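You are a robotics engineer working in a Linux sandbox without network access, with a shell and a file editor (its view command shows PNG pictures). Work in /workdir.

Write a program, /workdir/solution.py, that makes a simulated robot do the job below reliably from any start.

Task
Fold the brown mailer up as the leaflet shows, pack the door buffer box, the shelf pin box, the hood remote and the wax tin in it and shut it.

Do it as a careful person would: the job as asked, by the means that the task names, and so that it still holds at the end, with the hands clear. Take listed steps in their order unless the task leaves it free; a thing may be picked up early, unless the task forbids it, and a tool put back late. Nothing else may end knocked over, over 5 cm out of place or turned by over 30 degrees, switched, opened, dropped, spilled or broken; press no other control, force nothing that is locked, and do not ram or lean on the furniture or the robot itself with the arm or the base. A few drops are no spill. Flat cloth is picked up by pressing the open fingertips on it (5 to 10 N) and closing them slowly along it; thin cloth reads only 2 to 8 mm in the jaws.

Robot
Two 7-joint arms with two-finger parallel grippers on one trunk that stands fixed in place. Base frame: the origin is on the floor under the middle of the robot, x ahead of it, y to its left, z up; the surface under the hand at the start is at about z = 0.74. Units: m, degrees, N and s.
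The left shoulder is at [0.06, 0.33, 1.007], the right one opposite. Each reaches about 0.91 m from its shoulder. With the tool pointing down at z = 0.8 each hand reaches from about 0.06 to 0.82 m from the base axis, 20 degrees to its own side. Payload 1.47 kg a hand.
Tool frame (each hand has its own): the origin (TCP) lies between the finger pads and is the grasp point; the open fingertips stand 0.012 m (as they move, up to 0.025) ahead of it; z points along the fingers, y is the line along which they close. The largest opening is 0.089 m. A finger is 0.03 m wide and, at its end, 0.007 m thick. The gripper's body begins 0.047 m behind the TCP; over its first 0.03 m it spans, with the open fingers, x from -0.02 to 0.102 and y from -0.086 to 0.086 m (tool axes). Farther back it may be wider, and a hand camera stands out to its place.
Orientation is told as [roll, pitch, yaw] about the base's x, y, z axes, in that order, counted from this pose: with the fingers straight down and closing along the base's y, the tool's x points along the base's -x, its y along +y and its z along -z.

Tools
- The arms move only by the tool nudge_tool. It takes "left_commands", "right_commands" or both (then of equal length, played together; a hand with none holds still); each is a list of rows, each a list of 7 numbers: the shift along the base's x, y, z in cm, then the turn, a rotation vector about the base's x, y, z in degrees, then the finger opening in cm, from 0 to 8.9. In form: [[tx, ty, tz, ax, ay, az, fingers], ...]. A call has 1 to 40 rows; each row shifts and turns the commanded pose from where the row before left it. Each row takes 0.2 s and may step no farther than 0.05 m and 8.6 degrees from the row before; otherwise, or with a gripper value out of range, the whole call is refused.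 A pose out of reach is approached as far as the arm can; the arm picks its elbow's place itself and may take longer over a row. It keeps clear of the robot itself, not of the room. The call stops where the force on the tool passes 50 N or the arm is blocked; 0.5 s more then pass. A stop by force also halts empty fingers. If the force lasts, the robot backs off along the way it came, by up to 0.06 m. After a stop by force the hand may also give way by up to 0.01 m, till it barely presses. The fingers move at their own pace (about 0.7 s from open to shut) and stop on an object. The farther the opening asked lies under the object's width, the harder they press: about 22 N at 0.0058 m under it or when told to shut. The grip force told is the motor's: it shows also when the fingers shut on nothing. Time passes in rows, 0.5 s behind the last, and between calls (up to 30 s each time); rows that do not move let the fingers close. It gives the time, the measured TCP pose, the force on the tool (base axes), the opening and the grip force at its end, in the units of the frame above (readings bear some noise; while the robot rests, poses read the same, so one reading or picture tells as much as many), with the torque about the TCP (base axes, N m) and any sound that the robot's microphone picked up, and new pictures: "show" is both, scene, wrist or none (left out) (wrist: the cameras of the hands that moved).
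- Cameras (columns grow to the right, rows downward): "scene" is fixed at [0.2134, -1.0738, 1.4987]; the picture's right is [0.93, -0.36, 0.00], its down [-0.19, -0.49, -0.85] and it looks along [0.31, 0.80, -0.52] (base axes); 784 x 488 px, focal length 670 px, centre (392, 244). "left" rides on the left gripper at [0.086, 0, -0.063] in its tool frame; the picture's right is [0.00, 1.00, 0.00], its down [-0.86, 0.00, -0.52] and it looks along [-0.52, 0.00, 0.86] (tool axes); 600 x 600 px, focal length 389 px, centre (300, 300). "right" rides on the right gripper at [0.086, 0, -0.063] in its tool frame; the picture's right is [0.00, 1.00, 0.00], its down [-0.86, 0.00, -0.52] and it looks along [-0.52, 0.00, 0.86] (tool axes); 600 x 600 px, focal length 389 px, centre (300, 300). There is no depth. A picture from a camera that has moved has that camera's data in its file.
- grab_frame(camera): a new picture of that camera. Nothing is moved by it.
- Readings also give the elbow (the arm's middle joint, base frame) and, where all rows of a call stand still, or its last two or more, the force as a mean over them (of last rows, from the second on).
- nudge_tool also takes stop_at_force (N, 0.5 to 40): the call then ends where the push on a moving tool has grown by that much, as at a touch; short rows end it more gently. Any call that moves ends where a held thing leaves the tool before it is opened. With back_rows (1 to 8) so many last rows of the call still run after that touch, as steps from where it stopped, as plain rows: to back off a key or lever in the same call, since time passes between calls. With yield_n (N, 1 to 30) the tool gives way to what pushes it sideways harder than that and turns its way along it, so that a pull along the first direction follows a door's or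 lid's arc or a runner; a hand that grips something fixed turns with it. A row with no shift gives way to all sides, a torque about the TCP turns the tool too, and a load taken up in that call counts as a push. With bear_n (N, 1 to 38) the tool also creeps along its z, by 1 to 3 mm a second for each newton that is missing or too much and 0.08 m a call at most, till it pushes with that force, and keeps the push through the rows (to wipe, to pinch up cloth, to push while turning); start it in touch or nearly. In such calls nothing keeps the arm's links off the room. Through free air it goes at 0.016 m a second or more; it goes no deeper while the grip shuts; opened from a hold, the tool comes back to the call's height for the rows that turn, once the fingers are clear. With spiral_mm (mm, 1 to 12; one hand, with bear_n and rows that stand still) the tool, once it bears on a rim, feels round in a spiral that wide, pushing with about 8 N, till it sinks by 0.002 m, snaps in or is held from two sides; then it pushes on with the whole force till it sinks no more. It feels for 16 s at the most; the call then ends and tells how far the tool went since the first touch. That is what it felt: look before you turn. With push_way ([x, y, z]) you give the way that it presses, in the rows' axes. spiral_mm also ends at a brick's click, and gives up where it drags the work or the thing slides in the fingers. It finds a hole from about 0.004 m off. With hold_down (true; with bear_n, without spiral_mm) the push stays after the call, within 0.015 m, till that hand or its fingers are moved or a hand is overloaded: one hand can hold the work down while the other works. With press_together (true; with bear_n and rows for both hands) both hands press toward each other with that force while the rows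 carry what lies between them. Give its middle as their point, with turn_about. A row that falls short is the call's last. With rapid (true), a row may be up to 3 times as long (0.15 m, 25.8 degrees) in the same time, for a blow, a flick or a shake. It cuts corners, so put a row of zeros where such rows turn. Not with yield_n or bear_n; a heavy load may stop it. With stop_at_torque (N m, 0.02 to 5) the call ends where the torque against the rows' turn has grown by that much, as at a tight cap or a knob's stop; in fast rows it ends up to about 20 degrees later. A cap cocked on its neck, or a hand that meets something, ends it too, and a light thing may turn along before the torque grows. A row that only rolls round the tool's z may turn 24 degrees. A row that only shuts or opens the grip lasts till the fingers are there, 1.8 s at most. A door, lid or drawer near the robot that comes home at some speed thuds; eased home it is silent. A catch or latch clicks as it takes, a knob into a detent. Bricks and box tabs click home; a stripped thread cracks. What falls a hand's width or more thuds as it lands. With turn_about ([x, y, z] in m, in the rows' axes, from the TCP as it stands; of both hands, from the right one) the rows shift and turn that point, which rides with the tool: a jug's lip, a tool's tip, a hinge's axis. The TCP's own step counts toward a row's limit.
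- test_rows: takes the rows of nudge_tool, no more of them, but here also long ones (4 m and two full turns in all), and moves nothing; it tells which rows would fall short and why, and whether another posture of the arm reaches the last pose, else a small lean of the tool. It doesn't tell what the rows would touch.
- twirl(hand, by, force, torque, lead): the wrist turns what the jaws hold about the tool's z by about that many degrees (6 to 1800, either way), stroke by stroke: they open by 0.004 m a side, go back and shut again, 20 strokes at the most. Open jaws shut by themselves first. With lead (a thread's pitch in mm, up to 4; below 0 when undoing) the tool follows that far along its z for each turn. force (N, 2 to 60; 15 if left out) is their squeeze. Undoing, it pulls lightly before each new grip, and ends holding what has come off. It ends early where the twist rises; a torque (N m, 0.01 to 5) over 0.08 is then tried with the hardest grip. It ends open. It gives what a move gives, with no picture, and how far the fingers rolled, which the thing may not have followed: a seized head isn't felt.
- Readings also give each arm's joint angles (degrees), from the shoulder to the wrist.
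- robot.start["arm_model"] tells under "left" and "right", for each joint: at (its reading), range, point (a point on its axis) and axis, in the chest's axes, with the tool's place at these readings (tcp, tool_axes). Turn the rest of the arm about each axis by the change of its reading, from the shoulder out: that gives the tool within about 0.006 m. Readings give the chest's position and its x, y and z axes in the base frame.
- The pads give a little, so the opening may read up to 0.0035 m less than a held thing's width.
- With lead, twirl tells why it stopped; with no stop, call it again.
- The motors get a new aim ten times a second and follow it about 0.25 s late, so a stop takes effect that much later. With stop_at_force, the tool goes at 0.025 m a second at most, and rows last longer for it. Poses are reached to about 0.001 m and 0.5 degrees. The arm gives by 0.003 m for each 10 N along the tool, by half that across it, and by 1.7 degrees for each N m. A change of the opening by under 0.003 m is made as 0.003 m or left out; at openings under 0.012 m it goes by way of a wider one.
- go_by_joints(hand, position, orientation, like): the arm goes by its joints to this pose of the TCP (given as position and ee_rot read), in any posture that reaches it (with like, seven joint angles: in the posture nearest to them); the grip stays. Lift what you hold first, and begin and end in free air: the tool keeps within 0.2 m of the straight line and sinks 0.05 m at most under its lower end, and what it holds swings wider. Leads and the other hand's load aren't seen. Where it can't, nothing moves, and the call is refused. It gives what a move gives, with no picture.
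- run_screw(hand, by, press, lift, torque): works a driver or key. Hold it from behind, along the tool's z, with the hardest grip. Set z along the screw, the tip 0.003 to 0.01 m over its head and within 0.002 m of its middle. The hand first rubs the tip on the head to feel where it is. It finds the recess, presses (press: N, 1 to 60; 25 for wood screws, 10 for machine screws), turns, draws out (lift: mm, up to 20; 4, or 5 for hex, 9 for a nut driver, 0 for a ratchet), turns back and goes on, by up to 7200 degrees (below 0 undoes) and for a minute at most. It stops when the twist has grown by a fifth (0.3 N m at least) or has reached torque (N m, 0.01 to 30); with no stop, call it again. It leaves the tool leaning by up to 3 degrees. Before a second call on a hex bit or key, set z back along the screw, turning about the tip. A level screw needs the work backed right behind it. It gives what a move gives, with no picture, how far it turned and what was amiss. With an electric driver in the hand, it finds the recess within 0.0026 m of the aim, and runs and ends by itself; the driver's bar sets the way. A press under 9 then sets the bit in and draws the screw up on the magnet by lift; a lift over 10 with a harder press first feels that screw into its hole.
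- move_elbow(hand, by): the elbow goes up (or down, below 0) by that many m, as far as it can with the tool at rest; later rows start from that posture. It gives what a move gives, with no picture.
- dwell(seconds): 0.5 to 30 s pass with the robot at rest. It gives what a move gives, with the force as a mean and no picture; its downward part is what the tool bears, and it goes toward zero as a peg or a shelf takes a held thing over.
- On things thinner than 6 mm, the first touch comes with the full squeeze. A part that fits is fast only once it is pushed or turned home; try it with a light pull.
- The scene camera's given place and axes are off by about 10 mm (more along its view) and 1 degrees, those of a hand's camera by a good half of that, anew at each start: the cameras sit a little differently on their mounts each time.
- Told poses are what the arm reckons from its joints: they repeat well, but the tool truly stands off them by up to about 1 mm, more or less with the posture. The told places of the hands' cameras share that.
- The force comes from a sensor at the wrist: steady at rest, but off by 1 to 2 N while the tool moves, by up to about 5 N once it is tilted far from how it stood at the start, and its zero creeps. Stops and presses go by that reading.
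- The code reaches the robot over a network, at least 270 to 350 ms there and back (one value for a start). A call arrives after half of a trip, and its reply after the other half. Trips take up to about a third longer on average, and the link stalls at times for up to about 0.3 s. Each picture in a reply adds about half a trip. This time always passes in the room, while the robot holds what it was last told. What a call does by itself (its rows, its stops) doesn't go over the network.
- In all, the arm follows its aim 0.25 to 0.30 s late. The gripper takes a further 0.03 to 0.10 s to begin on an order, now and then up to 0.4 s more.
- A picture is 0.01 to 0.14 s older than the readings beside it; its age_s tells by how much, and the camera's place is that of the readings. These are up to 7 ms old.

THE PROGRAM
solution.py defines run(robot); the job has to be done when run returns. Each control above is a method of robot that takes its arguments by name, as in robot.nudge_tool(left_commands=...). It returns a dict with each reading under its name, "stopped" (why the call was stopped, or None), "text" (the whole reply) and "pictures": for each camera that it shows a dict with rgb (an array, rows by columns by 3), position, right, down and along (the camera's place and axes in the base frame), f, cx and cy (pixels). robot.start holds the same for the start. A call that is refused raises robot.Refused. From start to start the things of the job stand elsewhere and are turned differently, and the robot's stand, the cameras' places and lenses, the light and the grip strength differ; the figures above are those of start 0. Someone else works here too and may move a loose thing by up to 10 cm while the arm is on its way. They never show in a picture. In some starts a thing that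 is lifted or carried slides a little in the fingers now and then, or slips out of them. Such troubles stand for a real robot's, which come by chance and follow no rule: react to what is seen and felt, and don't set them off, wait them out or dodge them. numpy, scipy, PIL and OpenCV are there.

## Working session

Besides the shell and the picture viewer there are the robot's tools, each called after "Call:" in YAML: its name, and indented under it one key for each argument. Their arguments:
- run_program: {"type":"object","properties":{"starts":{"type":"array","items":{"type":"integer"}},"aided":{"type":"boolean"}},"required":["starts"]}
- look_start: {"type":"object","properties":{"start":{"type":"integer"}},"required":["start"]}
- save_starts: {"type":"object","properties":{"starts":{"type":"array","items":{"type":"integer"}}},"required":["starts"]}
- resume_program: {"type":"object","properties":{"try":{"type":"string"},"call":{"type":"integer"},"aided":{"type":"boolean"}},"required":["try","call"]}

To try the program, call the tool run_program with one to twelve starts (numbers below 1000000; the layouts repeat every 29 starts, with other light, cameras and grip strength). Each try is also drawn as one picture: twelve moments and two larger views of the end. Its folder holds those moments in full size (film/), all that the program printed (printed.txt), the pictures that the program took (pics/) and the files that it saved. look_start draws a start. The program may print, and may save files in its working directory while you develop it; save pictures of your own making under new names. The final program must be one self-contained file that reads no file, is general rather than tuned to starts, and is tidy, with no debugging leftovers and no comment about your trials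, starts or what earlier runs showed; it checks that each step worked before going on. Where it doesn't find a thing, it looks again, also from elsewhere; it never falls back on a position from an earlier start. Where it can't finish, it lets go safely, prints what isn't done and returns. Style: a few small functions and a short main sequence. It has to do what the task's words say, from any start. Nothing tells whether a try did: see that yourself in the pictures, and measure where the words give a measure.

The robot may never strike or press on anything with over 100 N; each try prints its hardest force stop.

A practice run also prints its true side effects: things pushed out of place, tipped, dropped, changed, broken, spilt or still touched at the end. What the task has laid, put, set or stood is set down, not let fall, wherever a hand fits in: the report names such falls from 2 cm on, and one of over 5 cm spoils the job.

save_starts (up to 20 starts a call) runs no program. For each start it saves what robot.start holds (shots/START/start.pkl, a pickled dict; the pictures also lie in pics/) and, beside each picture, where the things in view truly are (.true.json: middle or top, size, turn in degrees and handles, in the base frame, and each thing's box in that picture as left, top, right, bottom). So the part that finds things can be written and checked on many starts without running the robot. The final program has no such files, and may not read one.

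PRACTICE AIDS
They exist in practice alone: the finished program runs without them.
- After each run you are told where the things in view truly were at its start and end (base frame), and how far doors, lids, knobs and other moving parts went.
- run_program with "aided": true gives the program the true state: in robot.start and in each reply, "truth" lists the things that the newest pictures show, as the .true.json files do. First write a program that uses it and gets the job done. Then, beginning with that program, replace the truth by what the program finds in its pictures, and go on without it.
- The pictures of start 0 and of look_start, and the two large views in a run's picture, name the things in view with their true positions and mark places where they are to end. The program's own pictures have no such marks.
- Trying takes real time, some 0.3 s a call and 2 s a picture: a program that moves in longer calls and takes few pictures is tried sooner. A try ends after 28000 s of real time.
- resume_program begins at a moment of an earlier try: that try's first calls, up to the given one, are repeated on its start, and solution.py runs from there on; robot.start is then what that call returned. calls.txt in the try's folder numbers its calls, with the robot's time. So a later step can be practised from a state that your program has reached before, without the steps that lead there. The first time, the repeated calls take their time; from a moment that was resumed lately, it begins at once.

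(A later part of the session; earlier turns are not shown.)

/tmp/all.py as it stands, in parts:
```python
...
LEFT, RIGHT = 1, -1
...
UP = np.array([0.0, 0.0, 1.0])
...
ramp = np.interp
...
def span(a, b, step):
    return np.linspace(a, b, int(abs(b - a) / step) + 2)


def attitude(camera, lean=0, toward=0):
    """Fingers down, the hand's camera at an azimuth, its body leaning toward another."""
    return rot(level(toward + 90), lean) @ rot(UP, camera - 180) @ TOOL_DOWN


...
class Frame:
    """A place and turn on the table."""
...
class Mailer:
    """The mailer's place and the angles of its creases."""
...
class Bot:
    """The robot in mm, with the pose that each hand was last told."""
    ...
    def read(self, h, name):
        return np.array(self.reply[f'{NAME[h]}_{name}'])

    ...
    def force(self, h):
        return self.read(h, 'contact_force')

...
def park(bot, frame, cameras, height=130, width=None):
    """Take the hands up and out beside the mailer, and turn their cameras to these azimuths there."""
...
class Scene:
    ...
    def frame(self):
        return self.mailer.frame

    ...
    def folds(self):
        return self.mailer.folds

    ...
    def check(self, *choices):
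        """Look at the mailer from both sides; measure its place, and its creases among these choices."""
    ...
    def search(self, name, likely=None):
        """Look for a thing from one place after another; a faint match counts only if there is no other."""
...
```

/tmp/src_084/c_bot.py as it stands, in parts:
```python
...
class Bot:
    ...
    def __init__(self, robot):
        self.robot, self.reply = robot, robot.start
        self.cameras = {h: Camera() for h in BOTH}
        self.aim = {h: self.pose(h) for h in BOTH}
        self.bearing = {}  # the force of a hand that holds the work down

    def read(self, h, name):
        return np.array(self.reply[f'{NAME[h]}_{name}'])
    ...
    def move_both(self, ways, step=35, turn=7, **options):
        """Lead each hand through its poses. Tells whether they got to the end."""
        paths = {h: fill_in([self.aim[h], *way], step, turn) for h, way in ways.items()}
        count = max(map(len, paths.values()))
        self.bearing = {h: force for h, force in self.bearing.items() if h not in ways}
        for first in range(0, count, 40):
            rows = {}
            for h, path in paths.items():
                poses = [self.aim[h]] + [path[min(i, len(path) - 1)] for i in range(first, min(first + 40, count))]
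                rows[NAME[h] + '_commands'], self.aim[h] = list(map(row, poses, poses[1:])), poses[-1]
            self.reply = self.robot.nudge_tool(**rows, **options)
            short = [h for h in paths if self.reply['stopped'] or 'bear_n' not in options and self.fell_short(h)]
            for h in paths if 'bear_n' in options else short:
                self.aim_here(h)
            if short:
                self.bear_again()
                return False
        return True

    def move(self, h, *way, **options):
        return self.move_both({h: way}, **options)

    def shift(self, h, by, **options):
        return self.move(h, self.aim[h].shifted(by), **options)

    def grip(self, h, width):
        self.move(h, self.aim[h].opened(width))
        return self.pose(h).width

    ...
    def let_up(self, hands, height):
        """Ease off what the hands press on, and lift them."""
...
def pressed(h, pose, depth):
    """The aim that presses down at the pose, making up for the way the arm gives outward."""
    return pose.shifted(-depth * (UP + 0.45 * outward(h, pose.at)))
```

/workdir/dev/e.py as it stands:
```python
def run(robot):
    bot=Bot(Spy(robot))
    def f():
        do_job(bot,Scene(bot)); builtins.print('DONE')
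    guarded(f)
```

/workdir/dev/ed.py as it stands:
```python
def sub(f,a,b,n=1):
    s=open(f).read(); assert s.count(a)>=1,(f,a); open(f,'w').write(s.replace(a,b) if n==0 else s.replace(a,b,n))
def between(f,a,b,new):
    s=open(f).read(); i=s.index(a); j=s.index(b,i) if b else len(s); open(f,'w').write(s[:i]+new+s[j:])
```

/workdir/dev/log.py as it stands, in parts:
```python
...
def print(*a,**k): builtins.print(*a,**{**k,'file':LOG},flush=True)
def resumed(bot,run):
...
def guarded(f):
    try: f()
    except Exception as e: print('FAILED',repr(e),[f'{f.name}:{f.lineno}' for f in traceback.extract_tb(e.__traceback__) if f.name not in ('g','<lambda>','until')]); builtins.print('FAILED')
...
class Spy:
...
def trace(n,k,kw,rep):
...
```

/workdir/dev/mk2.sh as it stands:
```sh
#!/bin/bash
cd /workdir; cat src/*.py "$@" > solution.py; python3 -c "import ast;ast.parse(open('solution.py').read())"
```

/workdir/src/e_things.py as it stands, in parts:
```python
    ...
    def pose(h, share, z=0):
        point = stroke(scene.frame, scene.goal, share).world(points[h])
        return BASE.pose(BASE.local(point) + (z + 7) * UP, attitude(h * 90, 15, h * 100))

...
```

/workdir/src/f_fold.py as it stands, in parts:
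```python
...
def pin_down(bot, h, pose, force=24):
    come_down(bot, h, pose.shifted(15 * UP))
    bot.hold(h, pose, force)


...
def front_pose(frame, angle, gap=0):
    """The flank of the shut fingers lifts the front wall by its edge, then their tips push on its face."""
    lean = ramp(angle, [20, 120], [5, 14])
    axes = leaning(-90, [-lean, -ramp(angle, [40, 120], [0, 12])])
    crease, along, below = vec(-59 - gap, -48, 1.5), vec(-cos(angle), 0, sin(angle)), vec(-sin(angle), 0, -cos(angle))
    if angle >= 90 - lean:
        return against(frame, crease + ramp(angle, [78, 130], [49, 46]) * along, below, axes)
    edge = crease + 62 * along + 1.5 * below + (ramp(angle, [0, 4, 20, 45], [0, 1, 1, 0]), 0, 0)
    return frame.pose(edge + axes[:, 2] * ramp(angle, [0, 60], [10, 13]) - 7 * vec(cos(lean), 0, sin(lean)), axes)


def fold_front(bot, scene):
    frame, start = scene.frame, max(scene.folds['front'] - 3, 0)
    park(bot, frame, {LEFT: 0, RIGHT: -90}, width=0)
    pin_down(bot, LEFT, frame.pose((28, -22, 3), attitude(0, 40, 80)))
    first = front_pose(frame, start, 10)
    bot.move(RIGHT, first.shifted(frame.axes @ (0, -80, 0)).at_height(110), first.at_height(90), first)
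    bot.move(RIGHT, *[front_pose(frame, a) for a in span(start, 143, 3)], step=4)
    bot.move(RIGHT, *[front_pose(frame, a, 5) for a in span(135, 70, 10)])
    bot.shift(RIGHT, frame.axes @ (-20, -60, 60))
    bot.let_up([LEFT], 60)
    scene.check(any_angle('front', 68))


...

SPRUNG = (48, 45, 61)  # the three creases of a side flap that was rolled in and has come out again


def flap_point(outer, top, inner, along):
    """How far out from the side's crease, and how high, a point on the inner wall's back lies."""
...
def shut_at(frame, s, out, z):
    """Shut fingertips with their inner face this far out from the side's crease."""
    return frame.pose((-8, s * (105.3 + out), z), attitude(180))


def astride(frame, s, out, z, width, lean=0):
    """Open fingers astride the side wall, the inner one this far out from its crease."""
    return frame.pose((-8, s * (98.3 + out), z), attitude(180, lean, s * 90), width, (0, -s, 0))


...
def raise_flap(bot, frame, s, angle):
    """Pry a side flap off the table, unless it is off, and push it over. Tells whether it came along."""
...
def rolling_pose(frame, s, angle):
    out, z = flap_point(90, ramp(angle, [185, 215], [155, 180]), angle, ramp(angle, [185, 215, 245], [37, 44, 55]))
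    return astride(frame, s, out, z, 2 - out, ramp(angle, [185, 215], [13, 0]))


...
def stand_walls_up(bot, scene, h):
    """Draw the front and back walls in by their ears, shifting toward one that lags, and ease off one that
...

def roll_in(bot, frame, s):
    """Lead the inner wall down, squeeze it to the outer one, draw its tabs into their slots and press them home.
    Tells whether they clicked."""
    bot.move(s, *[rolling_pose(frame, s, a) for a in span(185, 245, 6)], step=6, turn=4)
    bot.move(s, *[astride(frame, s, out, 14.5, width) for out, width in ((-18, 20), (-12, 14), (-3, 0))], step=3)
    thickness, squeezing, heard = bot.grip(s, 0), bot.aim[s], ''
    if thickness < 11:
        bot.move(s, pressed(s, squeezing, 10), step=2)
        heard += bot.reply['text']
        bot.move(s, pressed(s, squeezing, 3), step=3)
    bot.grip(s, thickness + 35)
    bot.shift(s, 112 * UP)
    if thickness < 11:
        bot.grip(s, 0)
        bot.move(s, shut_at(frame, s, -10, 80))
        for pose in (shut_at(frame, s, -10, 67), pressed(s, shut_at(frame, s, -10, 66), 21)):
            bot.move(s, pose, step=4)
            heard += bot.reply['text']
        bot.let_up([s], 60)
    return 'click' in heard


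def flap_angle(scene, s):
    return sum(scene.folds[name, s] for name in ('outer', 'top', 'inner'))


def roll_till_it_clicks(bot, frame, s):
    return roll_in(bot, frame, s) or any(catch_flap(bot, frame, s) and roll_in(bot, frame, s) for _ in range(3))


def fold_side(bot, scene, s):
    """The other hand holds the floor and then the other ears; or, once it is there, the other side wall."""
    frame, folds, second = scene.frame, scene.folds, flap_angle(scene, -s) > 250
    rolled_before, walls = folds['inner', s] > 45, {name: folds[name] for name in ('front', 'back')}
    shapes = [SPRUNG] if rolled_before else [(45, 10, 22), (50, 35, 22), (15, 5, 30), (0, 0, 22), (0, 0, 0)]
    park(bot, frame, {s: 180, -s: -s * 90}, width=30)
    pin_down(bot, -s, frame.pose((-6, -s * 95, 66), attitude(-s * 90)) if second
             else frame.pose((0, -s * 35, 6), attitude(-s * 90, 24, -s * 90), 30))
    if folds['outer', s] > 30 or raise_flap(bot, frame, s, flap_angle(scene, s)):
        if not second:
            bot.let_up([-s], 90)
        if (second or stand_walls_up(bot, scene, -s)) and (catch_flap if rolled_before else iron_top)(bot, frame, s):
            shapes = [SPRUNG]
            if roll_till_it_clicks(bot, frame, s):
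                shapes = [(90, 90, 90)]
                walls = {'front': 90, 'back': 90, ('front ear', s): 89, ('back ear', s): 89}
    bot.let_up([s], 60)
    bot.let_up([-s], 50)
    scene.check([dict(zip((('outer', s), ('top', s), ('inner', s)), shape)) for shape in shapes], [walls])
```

```bash
cd /workdir; python3 - <<'EOF'
exec(open('dev/ed.py').read())
f='src/f_fold.py'
sub(f,"""    frame, start = scene.frame, max(scene.folds['front'] - 3, 0)
    park(bot, frame, {LEFT: 0, RIGHT: -90}, width=0)
    pin_down(bot, LEFT, frame.pose((28, -22, 3), attitude(0, 40, 80)))""","""    frame, start = scene.frame, max(scene.folds['front'] - 9, 0)
    park(bot, frame, {LEFT: 0, RIGHT: -90}, width=0)
    pin_down(bot, LEFT, frame.pose((28, -22, 3), attitude(0, 40, 80)), 34)""")
sub(f,"ramp(angle, [0, 60], [10, 13])","ramp(angle, [0, 45], [11, 14])")
EOF
cat > dev/x.py <<'EOF'
def run(robot):
    bot=Bot(Spy(robot))
    def f():
        scene=resumed(bot,'084_start622'); scene.check()
        F=scene.frame; scene.mailer=Mailer(Frame(F.x-2.5,F.y,F.yaw))
        fold_front(bot,scene)
    guarded(f)
EOF
dev/mk2.sh dev/log.py dev/x.py
```

```text
(no output)
```

Call:
resume_program:
  try: "084_start622"
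  call: 51
  aided: true

```text
start 622: the program ran to its end; ended at 163 s after 21 calls; force stops 0; side effects: none; picture: runs/089_start622/film.png
truly, at the start (base frame, m): brown mailer middle [0.584, -0.103, 0.741], turned -63.0 degrees; door buffer box middle [0.666, -0.428, 0.748], turned -109.0 degrees; brown mailer inside top [0.587, -0.101, 0.743], turned -63.0 degrees; shelf pin box middle [0.567, 0.192, 0.749], turned -73.0 degrees; hood remote middle [0.521, -0.466, 0.748], turned -118.0 degrees; wax tin middle [0.717, 0.163, 0.749], turned 145.0 degrees; brown mailer left inner wall middle [0.494, 0.075, 0.741], turned to 0.0 degrees (shut 90.0, open 0.0); brown mailer left wall top middle [0.509, 0.044, 0.741], turned to 0.0 degrees (shut 90.0, open 0.0); brown mailer left outer wall middle [0.525, 0.013, 0.741], turned to -0.0 degrees (shut 90.0, open 0.0); brown mailer left front ear middle [0.449, -0.035, 0.741], turned to -0.0 degrees (shut 90.0, open 0.0); brown mailer right front ear middle [0.559, -0.251, 0.741], turned to -0.0 degrees (shut 90.0, open 0.0); brown mailer left back ear middle [0.609, 0.046, 0.741], turned to 0.0 degrees (shut 90.0, open 0.0); brown mailer right inner wall middle [0.674, -0.28, 0.741], turned to 0.0 degrees (shut 90.0, open 0.0); brown mailer right wall top middle [0.658, -0.25, 0.741], turned to 0.0 degrees (shut 90.0, open 0.0); brown mailer right outer wall middle [0.642, -0.219, 0.741], turned to -0.0 degrees (shut 90.0, open 0.0); brown mailer front wall middle [0.503, -0.143, 0.741], turned to 0.0 degrees (shut 90.0, open 0.0)
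truly, at the end (base frame, m): brown mailer middle [0.514, -0.061, 0.742], turned -89.0 degrees; door buffer box middle [0.666, -0.428, 0.748], turned -109.0 degrees; brown mailer inside top [0.518, -0.061, 0.743], turned -89.0 degrees; shelf pin box middle [0.601, 0.229, 0.749], turned -72.0 degrees; hood remote middle [0.521, -0.466, 0.748], turned -118.0 degrees; wax tin middle [0.717, 0.163, 0.749], turned 145.0 degrees; brown mailer left inner wall middle [0.51, 0.138, 0.742], turned to 0.0 degrees (shut 90.0, open 0.0); brown mailer right inner wall middle [0.518, -0.26, 0.742], turned to -0.0 degrees (shut 90.0, open 0.0); brown mailer left wall top middle [0.511, 0.104, 0.742], turned to -0.0 degrees (shut 90.0, open 0.0); brown mailer right wall top middle [0.517, -0.226, 0.742], turned to 0.1 degrees (shut 90.0, open 0.0); brown mailer right front ear middle [0.446, -0.183, 0.769], turned to -1.3 degrees (shut 90.0, open 0.0); brown mailer left front ear middle [0.441, 0.059, 0.769], turned to -1.3 degrees (shut 90.0, open 0.0); brown mailer left outer wall middle [0.511, 0.069, 0.742], turned to 0.0 degrees (shut 90.0, open 0.0); brown mailer right outer wall middle [0.516, -0.191, 0.742], turned to 0.0 degrees (shut 90.0, open 0.0); brown mailer left back ear middle [0.601, 0.062, 0.742], turned to 0.0 degrees (shut 90.0, open 0.0); brown mailer right back ear middle [0.605, -0.18, 0.742], turned to 0.0 degrees (shut 90.0, open 0.0)
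truly, parts that move: brown mailer left inner wall turns from 90 (shut) to 0 (open) degrees: 0 at the start, 0 to 0 on the way, 0 at the end; brown mailer left wall top turns from 90 (shut) to 0 (open) degrees: 0 at the start, 0 to 0 on the way, -0 at the end; brown mailer left outer wall turns from 90 (shut) to 0 (open) degrees: -0 at the start, -0 to -0 on the way, 0 at the end; brown mailer left front ear turns from 90 (shut) to 0 (open) degrees: -0 at the start, -1.3 to -0 on the way, -1.3 at the end; brown mailer right front ear turns from 90 (shut) to 0 (open) degrees: -0 at the start, -1.3 to -0 on the way, -1.3 at the end; brown mailer left back ear turns from 90 (shut) to 0 (open) degrees: 0 at the start, 0 to 0 on the way, 0 at the end; brown mailer right inner wall turns from 90 (shut) to 0 (open) degrees: 0 at the start, 0 to 0 on the way, -0 at the end; brown mailer right wall top turns from 90 (shut) to 0 (open) degrees: 0 at the start, 0 to 0.1 on the way, 0.1 at the end
```

```bash
cd /workdir; cut -c1-220 runs/089_start622/trace.txt | tail -9 | head -5
```

```text
11 t133 bear<hold |L [28.3 -22.4 5.3] F[0.4 -0.5 34.9] w0 q[17 41 16 103 56 33 -18] T[2.6 -1.6] -0.2
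12 t136 fold_front |l [28.3 -22.4 5.3] F[-0.1 -0.3 35.2] w0 |R [-137.8 -47.6 -11.6] F[0.5 -0. 0.3] w0 q[25 10 9 150 -14 18 136] T[2.6 -1.6] -0.2
13 t145 fold_front |l [28.5 -22.3 5.3] F[0.9 -0.9 34.6] w0 |R [-52.8 -47.4 47.7] F[-3.7 0.2 -1.3] w0 q[18 6 11 146 9 12 108] T[2.6 -1.6] 0.1 f=106
14 t148 fold_front |l [28.5 -22.3 5.3] F[0.9 -0.7 34.5] w0 |R [-29. -47. 35.9] F[-5.3 -0.5 2.7] w0 q[16 11 12 143 13 10 103] T[2.6 -1.6] 0.1 f=135
15 t150 fold_front |l [28.5 -22.3 5.3] F[0.8 -0.8 34.5] w0 |R [-90.8 -47.2 44.8] F[0.2 -0.3 -0.3] w0 q[22 2 10 148 -5 19 124] T[2.6 -1.6] 0.1 f=69
```

```bash
cd /workdir; grep -h "heard" runs/0[6-8]*/log.txt | sed -E 's/ *>[0-9]+ //' | sort | uniq -c; python3 - <<'EOF'
import glob,re,collections
c=collections.Counter()
for d in sorted(glob.glob('runs/0[78]*')):
    try: L=open(d+'/log.txt').read().split('\n'); T={l.split()[0]:l for l in open(d+'/trace.txt')}
    except: continue
    for l in L:
        m=re.match(r' *>(\d+) heard: (.*)',l)
        if m and 'click' in m[2]:
            n=int(m[1]); k=0
            while str(n-k-1) in T and re.search('roll_in|grip',T[str(n-k-1)].split()[2]): k+=1
            c[T[m[1]].split()[2].split('<')[0],k,m[2]]+=1
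print(c)
EOF
```

```text
     94 heard: click, click
      1 heard: thud
Counter({('roll_in', 10, 'click, click'): 38, ('roll_in', 9, 'click, click'): 13, ('roll_in', 3, 'click, click'): 8, ('roll_in', 11, 'click, click'): 2, ('roll_in', 4, 'click, click'): 1})
```

```bash
cd /workdir; python3 - <<'EOF'
exec(open('dev/ed.py').read())
f='src/c_bot.py'
sub(f,"""        self.bearing = {}  # the force of a hand that holds the work down
""","""        self.bearing = {}  # the force of a hand that holds the work down
        self.clicks = 0
""")
sub(f,"""            self.reply = self.robot.nudge_tool(**rows, **options)
""","""            self.reply = self.robot.nudge_tool(**rows, **options)
            self.clicks += 'click' in self.reply['text']
""")
f='src/f_fold.py'
between(f,"def roll_in(","def flap_angle",'''def roll_in(bot, frame, s):
    """Lead the inner wall down, squeeze it to the outer one, draw its tabs into their slots and press them home.
    Tells whether they clicked."""
    clicks = bot.clicks
    bot.move(s, *[rolling_pose(frame, s, a) for a in span(185, 245, 6)], step=6, turn=4)
    bot.move(s, *[astride(frame, s, out, 14.5, width) for out, width in ((-18, 20), (-12, 14), (-3, 0))], step=3)
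    thickness, squeezing = bot.grip(s, 0), bot.aim[s]
    if thickness < 11:
        bot.move(s, pressed(s, squeezing, 10), step=2)
        bot.move(s, pressed(s, squeezing, 3), step=3)
    bot.grip(s, thickness + 35)
    bot.shift(s, 112 * UP)
    if thickness < 11:
        bot.grip(s, 0)
        bot.move(s, shut_at(frame, s, -10, 80))
        bot.move(s, shut_at(frame, s, -10, 67), step=4)
        bot.move(s, pressed(s, shut_at(frame, s, -10, 66), 21), step=4)
        bot.let_up([s], 60)
    return bot.clicks > clicks


''')
between(f,"def fold_side(",None,'''def fold_side(bot, scene, s):
    """The other hand holds the floor and then the other ears; or, once it is there, the other side wall."""
    def shaped(outer, top, inner):
        return {**{name: folds[name] for name in ('front', 'back')},
                ('outer', s): outer, ('top', s): top, ('inner', s): inner}

    frame, folds, second = scene.frame, scene.folds, flap_angle(scene, -s) > 250
    rolled_before, sprung = folds['inner', s] > 45, shaped(48, 45, 61)
    home = {**shaped(90, 90, 90), 'front': 90, 'back': 90, ('front ear', s): 89, ('back ear', s): 89}
    choices = [sprung, home] if rolled_before else [
        shaped(*each) for each in ((45, 10, 22), (50, 35, 22), (15, 5, 30), (0, 0, 22), (0, 0, 0))]
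    park(bot, frame, {s: 180, -s: -s * 90}, width=30)
    pin_down(bot, -s, frame.pose((-6, -s * 95, 66), attitude(-s * 90)) if second
             else frame.pose((0, -s * 35, 6), attitude(-s * 90, 24, -s * 90), 30))
    if folds['outer', s] > 30 or raise_flap(bot, frame, s, flap_angle(scene, s)):
        if not second:
            bot.let_up([-s], 90)
        if (second or stand_walls_up(bot, scene, -s)) and (catch_flap if rolled_before else iron_top)(bot, frame, s):
            choices = [home] if roll_till_it_clicks(bot, frame, s) else [sprung, home]
    bot.let_up([s], 60)
    bot.let_up([-s], 50)
    scene.check(choices)
''')
sub(f,"""SPRUNG = (48, 45, 61)  # the three creases of a side flap that was rolled in and has come out again


""","")
EOF
grep -n "SPRUNG" src/*.py; sed -n '/rolling the side walls in/,+6p' src/f_fold.py
```

```text
# ---------------------------------------------------------------- rolling the side walls in

def flap_point(outer, top, inner, along):
    """How far out from the side's crease, and how high, a point on the inner wall's back lies."""
    return (63.1 * level(outer) + 6.7 * level(top) + along * level(inner) + 1.5 * level(inner - 90))[:2] + (0, 1.5)
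```

```bash
cd /workdir; cat dev/roll.py; python3 dev/roll.py 084 | cut -c1-220; grep "roll_in" runs/084_start614/trace.txt | tail -8 | sed 's/ q\[[^]]*\]//g' | cut -c1-220
```

```text
import sys,re,glob
for d in sorted(glob.glob(f'/workdir/runs/{sys.argv[1]}_start*')):
    T=[l for l in open(d+'/trace.txt')]; L=open(d+'/log.txt').read()
    clicks={int(n):t for n,t in re.findall(r'>(\d+) heard: (.*)',L)}
    for i,l in enumerate(T):
        if ' roll_in<' in l and 'roll_in' not in T[i-1]:
            s='R' if '|R' in l else 'L'; out=[]
            for k in (-3,0,1,3,5,9,10):
                x=T[i+k]; g=lambda n:(re.search(rf' {n}=(-?\d+)',x) or [0,'?'])[1]
                m=re.search(rf'\|{s} \[([^\]]*)\] F\[([^\]]*)\]',x); n=int(x.split()[0])
                out.append(f"{g('to'+s)}+{g('i'+s)}"+(f" z{float(m[1].split()[2]):.0f} F{float(m[2].split()[2]):.0f}" if m and k in(1,3,10) else '')+(f" f{g('f')}b{g('b')}" if k in(0,1) else '')+('*' if n in clicks else ''))
            print(d[-3:],s,' | '.join(out))
611 R 91+22 | 98+61 f89b87 | 71+109 z16 F5 f91b87 | 72+108 z16 F23 | 75+104 | 79+100 | 92+88 z65 F39*
611 L 96+22 | 98+59 f88b88 | 72+108 z16 F5 f88b88 | 73+107 z16 F23 | 76+104 | 78+102 | 92+89 z65 F36*
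612 R 97+23 | 98+60 f89b88 | 71+110 z16 F6 f91b89 | 73+107 z16 F28 | 76+104 | 80+99 | 94+86 z65 F44*
612 L 98+23 | 98+58 f88b88 | 72+108 z16 F5 f88b88 | 73+107 z16 F22 | 76+103 | 80+99* | 90+90 z66 F32
613 R 88+22 | 98+63 f88b87 | 70+110 z15 F5 f91b87 | 70+110 z15 F22 | 69+110 | 54+66 | 48+72 z66 F33
613 R 48+65 | 72+87 f91b87 | 69+111 z14 F2 f91b86 | 69+111 z14 F17 | 70+91 | 53+66 | 44+75 z66 F33
613 R 46+66 | 72+89 f91b87 | 69+111 z13 F0 f91b86 | 70+111 z13 F17 | 65+95 | 53+66 | 44+76 z66 F35
613 R 46+66 | 70+89 f91b86 | 69+111 z14 F1 f91b87 | 69+111 z13 F17 | 70+93 | 53+66 | 43+77 z66 F33
613 R 46+? | 71+88 f87b87 | 70+110 z16 F3 f88b87 | 70+110 z16 F20 | 73+106 | 77+103 | 94+87 z66 F31*
613 L 99+25 | 98+57 f88b88 | 72+108 z16 F6 f88b88 | 73+107 z16 F25 | 76+103 | 81+98* | 94+86 z66 F42
614 R 99+23 | 98+56 f88b89 | 69+109 z15 F5 f88b89 | 80+100 z13 F23* | 80+99 | 80+99 | 94+86 z64 F40
614 L 89+19 | 98+60 f88b88 | 72+108 z17 F3 f88b87 | 73+107 z16 F19 | 75+104 | 76+103 | 84+95 z66 F28*
616 R 99+22 | 98+58 f88b87 | 71+110 z15 F6 f90b88 | 72+108 z15 F24 | 76+103 | 80+99 | 94+86 z65 F40*
616 L 98+22 | 98+58 f88b88 | 70+110 z16 F5 f88b88 | 72+109 z16 F22 | 75+104 | 78+102 | 90+90 z66 F33*
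617 R 96+22 | 98+60 f90b87 | 69+111 z16 F5 f91b88 | 70+110 z15 F21 | 80+99 | 80+99 | 95+86 z65 F35
617 R 94+86 | 93+86 f91b88 | 93+87 z14 F1 f91b89 | 93+87 z14 F20 | 92+87 | 92+87 | 94+87 z65 F37
617 R 92+87 | 92+87 f91b89 | 92+88 z15 F1 f91b89 | 92+88 z15 F20 | 91+88 | 91+88 | 92+88 z65 F35
617 R 91+88 | 91+88 f91b89 | 91+89 z14 F1 f91b89 | 91+89 z14 F20 | 90+89 | 90+89 | 91+89 z65 F35
619 R 99+23 | 98+57 f88b88 | 71+109 z16 F4 f90b88 | 81+100 z13 F17* | 81+98 | 81+98 | 94+86 z65 F38
619 L 85+21 | 98+60 f88b87 | 71+109 z16 F3 f88b87 | 72+108 z16 F17 | 74+105 | 79+100 | 84+96 z66 F26*
620 R 99+22 | 98+59 f88b87 | 71+109 z16 F5 f90b87 | 73+107 z16 F24 | 76+103 | 80+99 | 94+86 z65 F40*
620 L 99+24 | 98+58 f88b88 | 72+108 z16 F5 f88b88 | 73+107 z16 F22 | 76+103 | 81+98* | 91+89 z66 F34
624 R 95+22 | 98+59 f89b87 | 72+108 z16 F5 f91b87 | 72+108 z15 F23 | 75+104 | 78+101 | 94+86 z65 F35*
624 L 96+22 | 98+59 f88b88 | 72+108 z16 F5 f88b88 | 73+107 z16 F22 | 75+104 | 77+102 | 93+88 z65 F36*
626 R 94+22 | 98+61 f88b87 | 71+109 z16 F4 f90b87 | 72+108 z15 F23 | 75+104 | 79+100 | 94+86 z65 F36*
626 L 98+23 | 98+57 f88b88 | 72+108 z16 F5 f88b88 | 73+107 z16 F20 | 76+103 | 80+99* | 92+88 z66 F32
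627 R 99+22 | 98+58 f88b87 | 71+109 z15 F4 f91b88 | 72+108 z15 F24 | 76+104 | 81+98* | 94+86 z65 F41
627 L 99+21 | 99+56 f88b88 | 72+108 z16 F7 f88b88 | 74+107 z16 F21 | 76+103 | 80+99* | 93+87 z65 F35
247 t619 grip<roll_in |L [-8.2 92.2 18.] F[0.4 -0. 0.] w44 |r [-6.3 -95.7 65.] F[0.2 -0.7 24.3] w0 T[0.6 -2.9] 0.2 iL=104 oL=90 toL=75 toR=94 feL=90 beL=90 iR=86 oR=90 feR=90 beR=90 f=88 b=88
248 t620 roll_in<roll_till_it_clicks |L [-8.7 96.8 123.5] F[0.9 -0. -0.2] w44 |r [-6.3 -95.7 65.] F[0.4 -0.7 23.7] w0 T[0.6 -2.9] 0.2 toR=94 iR=86 oR=90 feR=90 beR=90 toL=76 iL=103 oL=90 f=88 b=88
249 t622 grip<roll_in |L [-8.5 97.2 123.2] F[0.6 -0. -0.1] w0 |r [-6.3 -95.7 65.] F[0.3 -0.5 24.2] w0 T[0.6 -2.9] 0.2 toR=94 iR=86 oR=90 feR=90 beR=90 toL=76 iL=103 oL=90 f=88 b=88
250 t623 roll_in<roll_till_it_clicks |L [-8.4 95.2 80.4] F[0.8 0.2 0.1] w0 |r [-6.3 -95.7 65.] F[0.3 -0.7 24.2] w0 T[0.6 -2.9] 0.2 toR=94 toL=76 iR=86 oR=90 feR=90 beR=90 iL=103 oL=90 feL=90 f=88 b=88
251 t625 roll_in<roll_till_it_clicks |L [-8.5 94.8 67.2] F[0.7 0.2 0.1] w0 |r [-6.3 -95.7 65.] F[0.3 -0.6 24.2] w0 T[0.6 -2.9] 0.2 toR=94 toL=76 iR=86 oR=90 iL=103 oL=90 feR=90 feL=90 beR=90 beL=90 f=88 b=88
252 t627 roll_in<roll_till_it_clicks |L [-8.5 94.5 65.7] F[2. -1.4 27.9] w0 |r [-6.4 -95.7 65.] F[0.9 -0.3 23.4] w0 T[0.6 -2.9] 0.2 toR=94 toL=84 iL=95 iR=86 oR=90 oL=90 feL=90 feR=90 beR=90 beL=90 f=89 b=89
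253 t629 let_up<roll_in |L [-8.5 94.6 66.2] F[0.6 -1.1 3.1] w0 |r [-6.4 -95.7 65.] F[0.3 -0.5 24.1] w0 T[0.6 -2.9] 0.2 toR=94 toL=85 iR=86 oR=90 iL=95 oL=90 feR=90 feL=90 beR=90 beL=90 f=89 b=89
254 t631 let_up<roll_in |L [-8.8 95.2 123.4] F[0.3 -0.1 0.] w0 |r [-6.4 -95.7 65.] F[0.1 -0.7 24.1] w0 T[0.6 -2.9] 0.2 toR=94 iR=86 oR=90 feR=90 beR=90 toL=85 iL=95 oL=90 f=89 b=89
```

```bash
cd /workdir; python3 - <<'EOF'
exec(open('dev/ed.py').read())
f='src/f_fold.py'
sub(f,"""        bot.move(s, pressed(s, shut_at(frame, s, -10, 66), 21), step=4)
""","""        bot.move(s, pressed(s, shut_at(frame, s, -10, 66), 20), step=4)
        bot.move(s, pressed(s, bot.aim[s], np.clip((38 - bot.force(s)[2]) / 1.4, 0, 9)), step=4)
""")
EOF
dev/mk2.sh dev/log.py dev/e.py; python3 -c "print([(s,s%29) for s in range(638,667)])"
```

```text
[(638, 0), (639, 1), (640, 2), (641, 3), (642, 4), (643, 5), (644, 6), (645, 7), (646, 8), (647, 9), (648, 10), (649, 11), (650, 12), (651, 13), (652, 14), (653, 15), (654, 16), (655, 17), (656, 18), (657, 19), (658, 20), (659, 21), (660, 22), (661, 23), (662, 24), (663, 25), (664, 26), (665, 27), (666, 28)]
```

Call:
run_program:
  starts: [642,644,647,650,651,652,654,655,656,661,663,648]
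  aided: true

```text
start 642: the program ran to its end; ended at 1431 s after 572 calls; force stops 0; side effects: none; picture: runs/090_start642/film.png
truly, at the start (base frame, m): brown mailer middle [0.612, 0.052, 0.741], turned 57.0 degrees; door buffer box middle [0.512, -0.327, 0.748], turned -156.0 degrees; brown mailer inside top [0.609, 0.054, 0.743], turned 57.0 degrees; shelf pin box middle [0.518, 0.341, 0.749], turned -41.0 degrees; hood remote middle [0.676, -0.352, 0.748], turned 89.0 degrees; wax tin middle [0.8, 0.291, 0.749], turned 24.0 degrees; brown mailer left inner wall middle [0.505, -0.116, 0.741], turned to 0.0 degrees (shut 90.0, open 0.0); brown mailer left wall top middle [0.523, -0.087, 0.741], turned to 0.0 degrees (shut 90.0, open 0.0); brown mailer left outer wall middle [0.542, -0.057, 0.741], turned to -0.0 degrees (shut 90.0, open 0.0); brown mailer left front ear middle [0.622, -0.098, 0.741], turned to -0.0 degrees (shut 90.0, open 0.0); brown mailer lid middle [0.461, 0.149, 0.741], turned to -0.0 degrees (shut 90.0, open 0.0); brown mailer tuck flap middle [0.39, 0.195, 0.741], turned to -0.0 degrees (shut 90.0, open 0.0); brown mailer left lid wing middle [0.401, 0.056, 0.741], turned to 0.0 degrees (shut 90.0, open 0.0); brown mailer right lid wing middle [0.521, 0.242, 0.741], turned to 0.0 degrees (shut 90.0, open 0.0); brown mailer left back ear middle [0.472, -0.002, 0.741], turned to 0.0 degrees (shut 90.0, open 0.0); brown mailer back wall middle [0.536, 0.101, 0.741], turned to -0.0 degrees (shut 90.0, open 0.0)
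truly, at the end (base frame, m): brown mailer right wall top middle [0.484, -0.045, 0.805], turned to 90.0 degrees (shut 90.0, open 0.0); brown mailer right outer wall middle [0.484, -0.048, 0.773], turned to 89.6 degrees (shut 90.0, open 0.0); brown mailer right lid wing middle [0.484, -0.037, 0.779], turned to 89.0 degrees (shut 90.0, open 0.0); brown mailer right inner wall middle [0.484, -0.041, 0.774], turned to 89.4 degrees (shut 90.0, open 0.0); brown mailer lid middle [0.483, 0.05, 0.803], turned to 90.9 degrees (shut 90.0, open 0.0); brown mailer left wall top middle [0.482, 0.145, 0.804], turned to 91.7 degrees (shut 90.0, open 0.0); brown mailer tuck flap middle [0.426, 0.05, 0.773], turned to 88.7 degrees (shut 90.0, open 0.0); brown mailer front wall middle [0.423, 0.05, 0.773], turned to 89.5 degrees (shut 90.0, open 0.0); brown mailer back wall middle [0.541, 0.051, 0.773], turned to 90.9 degrees (shut 90.0, open 0.0); brown mailer left lid wing middle [0.483, 0.138, 0.779], turned to 89.0 degrees (shut 90.0, open 0.0); brown mailer left outer wall middle [0.482, 0.149, 0.773], turned to 89.6 degrees (shut 90.0, open 0.0); brown mailer left inner wall middle [0.482, 0.142, 0.773], turned to 87.7 degrees (shut 90.0, open 0.0)
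truly, parts that move: brown mailer left inner wall turns from 90 (shut) to 0 (open) degrees: 0 at the start, 0 to 108.5 on the way, 87.7 at the end; brown mailer left wall top turns from 90 (shut) to 0 (open) degrees: 0 at the start, -0.1 to 98.8 on the way, 91.7 at the end; brown mailer left outer wall turns from 90 (shut) to 0 (open) degrees: -0 at the start, -0.3 to 90.4 on the way, 89.6 at the end; brown mailer left front ear turns from 90 (shut) to 0 (open) degrees: -0 at the start, -1.4 to 136.3 on the way, 89.5 at the end; brown mailer lid turns from 90 (shut) to 0 (open) degrees: -0 at the start, -2.6 to 90.9 on the way, 90.9 at the end; brown mailer tuck flap turns from 90 (shut) to 0 (open) degrees: -0 at the start, -0.5 to 112.8 on the way, 88.7 at the end; brown mailer left lid wing turns from 90 (shut) to 0 (open) degrees: 0 at the start, -0.1 to 165.1 on the way, 89 at the end; brown mailer right lid wing turns from 90 (shut) to 0 (open) degrees: 0 at the start, -1.3 to 164.8 on the way, 89 at the end
DONE

start 644: the program ran to its end; ended at 1261 s after 475 calls; force stops 0; side effects: none; picture: runs/090_start644/film.png
truly, at the start (base frame, m): brown mailer middle [0.532, -0.042, 0.741], turned -75.0 degrees; door buffer box middle [0.696, -0.26, 0.748], turned -138.0 degrees; brown mailer inside top [0.536, -0.041, 0.743], turned -75.0 degrees; shelf pin box middle [0.773, 0.246, 0.749], turned 151.0 degrees; hood remote middle [0.556, -0.349, 0.748], turned -87.0 degrees; wax tin middle [0.585, 0.206, 0.749], turned 22.0 degrees; brown mailer left inner wall middle [0.481, 0.15, 0.741], turned to 0.0 degrees (shut 90.0, open 0.0); brown mailer left wall top middle [0.489, 0.117, 0.741], turned to 0.0 degrees (shut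 90.0, open 0.0); brown mailer left outer wall middle [0.498, 0.083, 0.741], turned to -0.0 degrees (shut 90.0, open 0.0); brown mailer left front ear middle [0.415, 0.052, 0.741], turned to -0.0 degrees (shut 90.0, open 0.0); brown mailer right front ear middle [0.477, -0.182, 0.741], turned to -0.0 degrees (shut 90.0, open 0.0); brown mailer left back ear middle [0.587, 0.098, 0.741], turned to 0.0 degrees (shut 90.0, open 0.0); brown mailer front wall middle [0.445, -0.066, 0.741], turned to 0.0 degrees (shut 90.0, open 0.0); brown mailer right outer wall middle [0.565, -0.168, 0.741], turned to -0.0 degrees (shut 90.0, open 0.0); brown mailer right wall top middle [0.574, -0.202, 0.741], turned to 0.0 degrees (shut 90.0, open 0.0); brown mailer right inner wall middle [0.583, -0.235, 0.741], turned to 0.0 degrees (shut 90.0, open 0.0)
truly, at the end (base frame, m): brown mailer right wall top middle [0.494, -0.143, 0.804], turned to 93.0 degrees (shut 90.0, open 0.0); brown mailer right outer wall middle [0.494, -0.146, 0.773], turned to 89.6 degrees (shut 90.0, open 0.0); brown mailer right lid wing middle [0.494, -0.135, 0.779], turned to 89.0 degrees (shut 90.0, open 0.0); brown mailer right inner wall middle [0.494, -0.139, 0.773], turned to 86.4 degrees (shut 90.0, open 0.0); brown mailer lid middle [0.492, -0.047, 0.802], turned to 91.1 degrees (shut 90.0, open 0.0); brown mailer left wall top middle [0.489, 0.048, 0.805], turned to 89.8 degrees (shut 90.0, open 0.0); brown mailer front wall middle [0.432, -0.049, 0.773], turned to 89.2 degrees (shut 90.0, open 0.0); brown mailer tuck flap middle [0.435, -0.049, 0.772], turned to 88.5 degrees (shut 90.0, open 0.0); brown mailer back wall middle [0.55, -0.046, 0.773], turned to 91.1 degrees (shut 90.0, open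 0.0); brown mailer left outer wall middle [0.489, 0.051, 0.773], turned to 89.6 degrees (shut 90.0, open 0.0); brown mailer left lid wing middle [0.49, 0.04, 0.779], turned to 89.1 degrees (shut 90.0, open 0.0); brown mailer left inner wall middle [0.489, 0.044, 0.774], turned to 89.6 degrees (shut 90.0, open 0.0)
truly, parts that move: brown mailer left inner wall turns from 90 (shut) to 0 (open) degrees: 0 at the start, 0 to 108.7 on the way, 89.6 at the end; brown mailer left wall top turns from 90 (shut) to 0 (open) degrees: 0 at the start, -0.1 to 98.3 on the way, 89.8 at the end; brown mailer left outer wall turns from 90 (shut) to 0 (open) degrees: -0 at the start, -0 to 90.4 on the way, 89.6 at the end; brown mailer left front ear turns from 90 (shut) to 0 (open) degrees: -0 at the start, -2.3 to 138.7 on the way, 89.5 at the end; brown mailer right front ear turns from 90 (shut) to 0 (open) degrees: -0 at the start, -2.3 to 137.5 on the way, 89.5 at the end; brown mailer left back ear turns from 90 (shut) to 0 (open) degrees: 0 at the start, -2.4 to 133.3 on the way, 89.5 at the end; brown mailer front wall turns from 90 (shut) to 0 (open) degrees: 0 at the start, 0 to 136 on the way, 89.2 at the end; brown mailer right outer wall turns from 90 (shut) to 0 (open) degrees: -0 at the start, -0.2 to 90.4 on the way, 89.6 at the end
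DONE

start 647: the program ran to its end; ended at 1125 s after 431 calls; force stops 0; side effects: none; picture: runs/090_start647/film.png
truly, at the start (base frame, m): brown mailer middle [0.575, 0.005, 0.741], turned -93.0 degrees; brown mailer inside top [0.579, 0.005, 0.743], turned -93.0 degrees; shelf pin box middle [0.52, 0.307, 0.749], turned -121.0 degrees; hood remote middle [0.719, -0.296, 0.748], turned -163.0 degrees; wax tin middle [0.716, 0.243, 0.749], turned 23.0 degrees; brown mailer left front ear middle [0.493, 0.131, 0.741], turned to -0.0 degrees (shut 90.0, open 0.0); brown mailer front wall middle [0.485, 0.01, 0.741], turned to 0.0 degrees (shut 90.0, open 0.0); brown mailer left outer wall middle [0.583, 0.135, 0.741], turned to -0.0 degrees (shut 90.0, open 0.0); brown mailer left wall top middle [0.585, 0.169, 0.741], turned to 0.0 degrees (shut 90.0, open 0.0); brown mailer left inner wall middle [0.587, 0.204, 0.741], turned to 0.0 degrees (shut 90.0, open 0.0); brown mailer left back ear middle [0.671, 0.121, 0.741], turned to 0.0 degrees (shut 90.0, open 0.0); brown mailer right front ear middle [0.479, -0.111, 0.741], turned to -0.0 degrees (shut 90.0, open 0.0); brown mailer back wall middle [0.666, 0.0, 0.741], turned to -0.0 degrees (shut 90.0, open 0.0); brown mailer right outer wall middle [0.568, -0.125, 0.741], turned to -0.0 degrees (shut 90.0, open 0.0); brown mailer left lid wing middle [0.761, 0.104, 0.741], turned to 0.0 degrees (shut 90.0, open 0.0); brown mailer right wall top middle [0.566, -0.16, 0.741], turned to 0.0 degrees (shut 90.0, open 0.0)
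truly, at the end (base frame, m): brown mailer right wall top middle [0.515, -0.095, 0.804], turned to 92.9 degrees (shut 90.0, open 0.0); brown mailer right outer wall middle [0.515, -0.098, 0.773], turned to 89.6 degrees (shut 90.0, open 0.0); brown mailer right lid wing middle [0.515, -0.087, 0.779], turned to 89.0 degrees (shut 90.0, open 0.0); brown mailer right inner wall middle [0.515, -0.091, 0.773], turned to 86.4 degrees (shut 90.0, open 0.0); brown mailer lid middle [0.517, 0.0, 0.803], turned to 90.7 degrees (shut 90.0, open 0.0); brown mailer left wall top middle [0.518, 0.095, 0.804], turned to 94.7 degrees (shut 90.0, open 0.0); brown mailer tuck flap middle [0.46, 0.001, 0.773], turned to 88.9 degrees (shut 90.0, open 0.0); brown mailer front wall middle [0.457, 0.001, 0.773], turned to 89.2 degrees (shut 90.0, open 0.0); brown mailer back wall middle [0.575, -0.001, 0.773], turned to 91.1 degrees (shut 90.0, open 0.0); brown mailer left lid wing middle [0.519, 0.088, 0.779], turned to 88.1 degrees (shut 90.0, open 0.0); brown mailer left outer wall middle [0.519, 0.099, 0.773], turned to 89.6 degrees (shut 90.0, open 0.0); brown mailer left inner wall middle [0.518, 0.092, 0.773], turned to 85.5 degrees (shut 90.0, open 0.0)
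truly, parts that move: brown mailer left front ear turns from 90 (shut) to 0 (open) degrees: -0 at the start, -2.4 to 135 on the way, 89.5 at the end; brown mailer front wall turns from 90 (shut) to 0 (open) degrees: 0 at the start, 0 to 136.1 on the way, 89.2 at the end; brown mailer left outer wall turns from 90 (shut) to 0 (open) degrees: -0 at the start, -0 to 90.4 on the way, 89.6 at the end; brown mailer left wall top turns from 90 (shut) to 0 (open) degrees: 0 at the start, -0.6 to 98.3 on the way, 94.7 at the end; brown mailer left inner wall turns from 90 (shut) to 0 (open) degrees: 0 at the start, 0 to 108 on the way, 85.5 at the end; brown mailer left back ear turns from 90 (shut) to 0 (open) degrees: 0 at the start, -2.4 to 133.6 on the way, 89.5 at the end; brown mailer right front ear turns from 90 (shut) to 0 (open) degrees: -0 at the start, -2.4 to 137.5 on the way, 89.5 at the end; brown mailer back wall turns from 90 (shut) to 0 (open) degrees: -0 at the start, -0 to 91.1 on the way, 91.1 at the end
DONE

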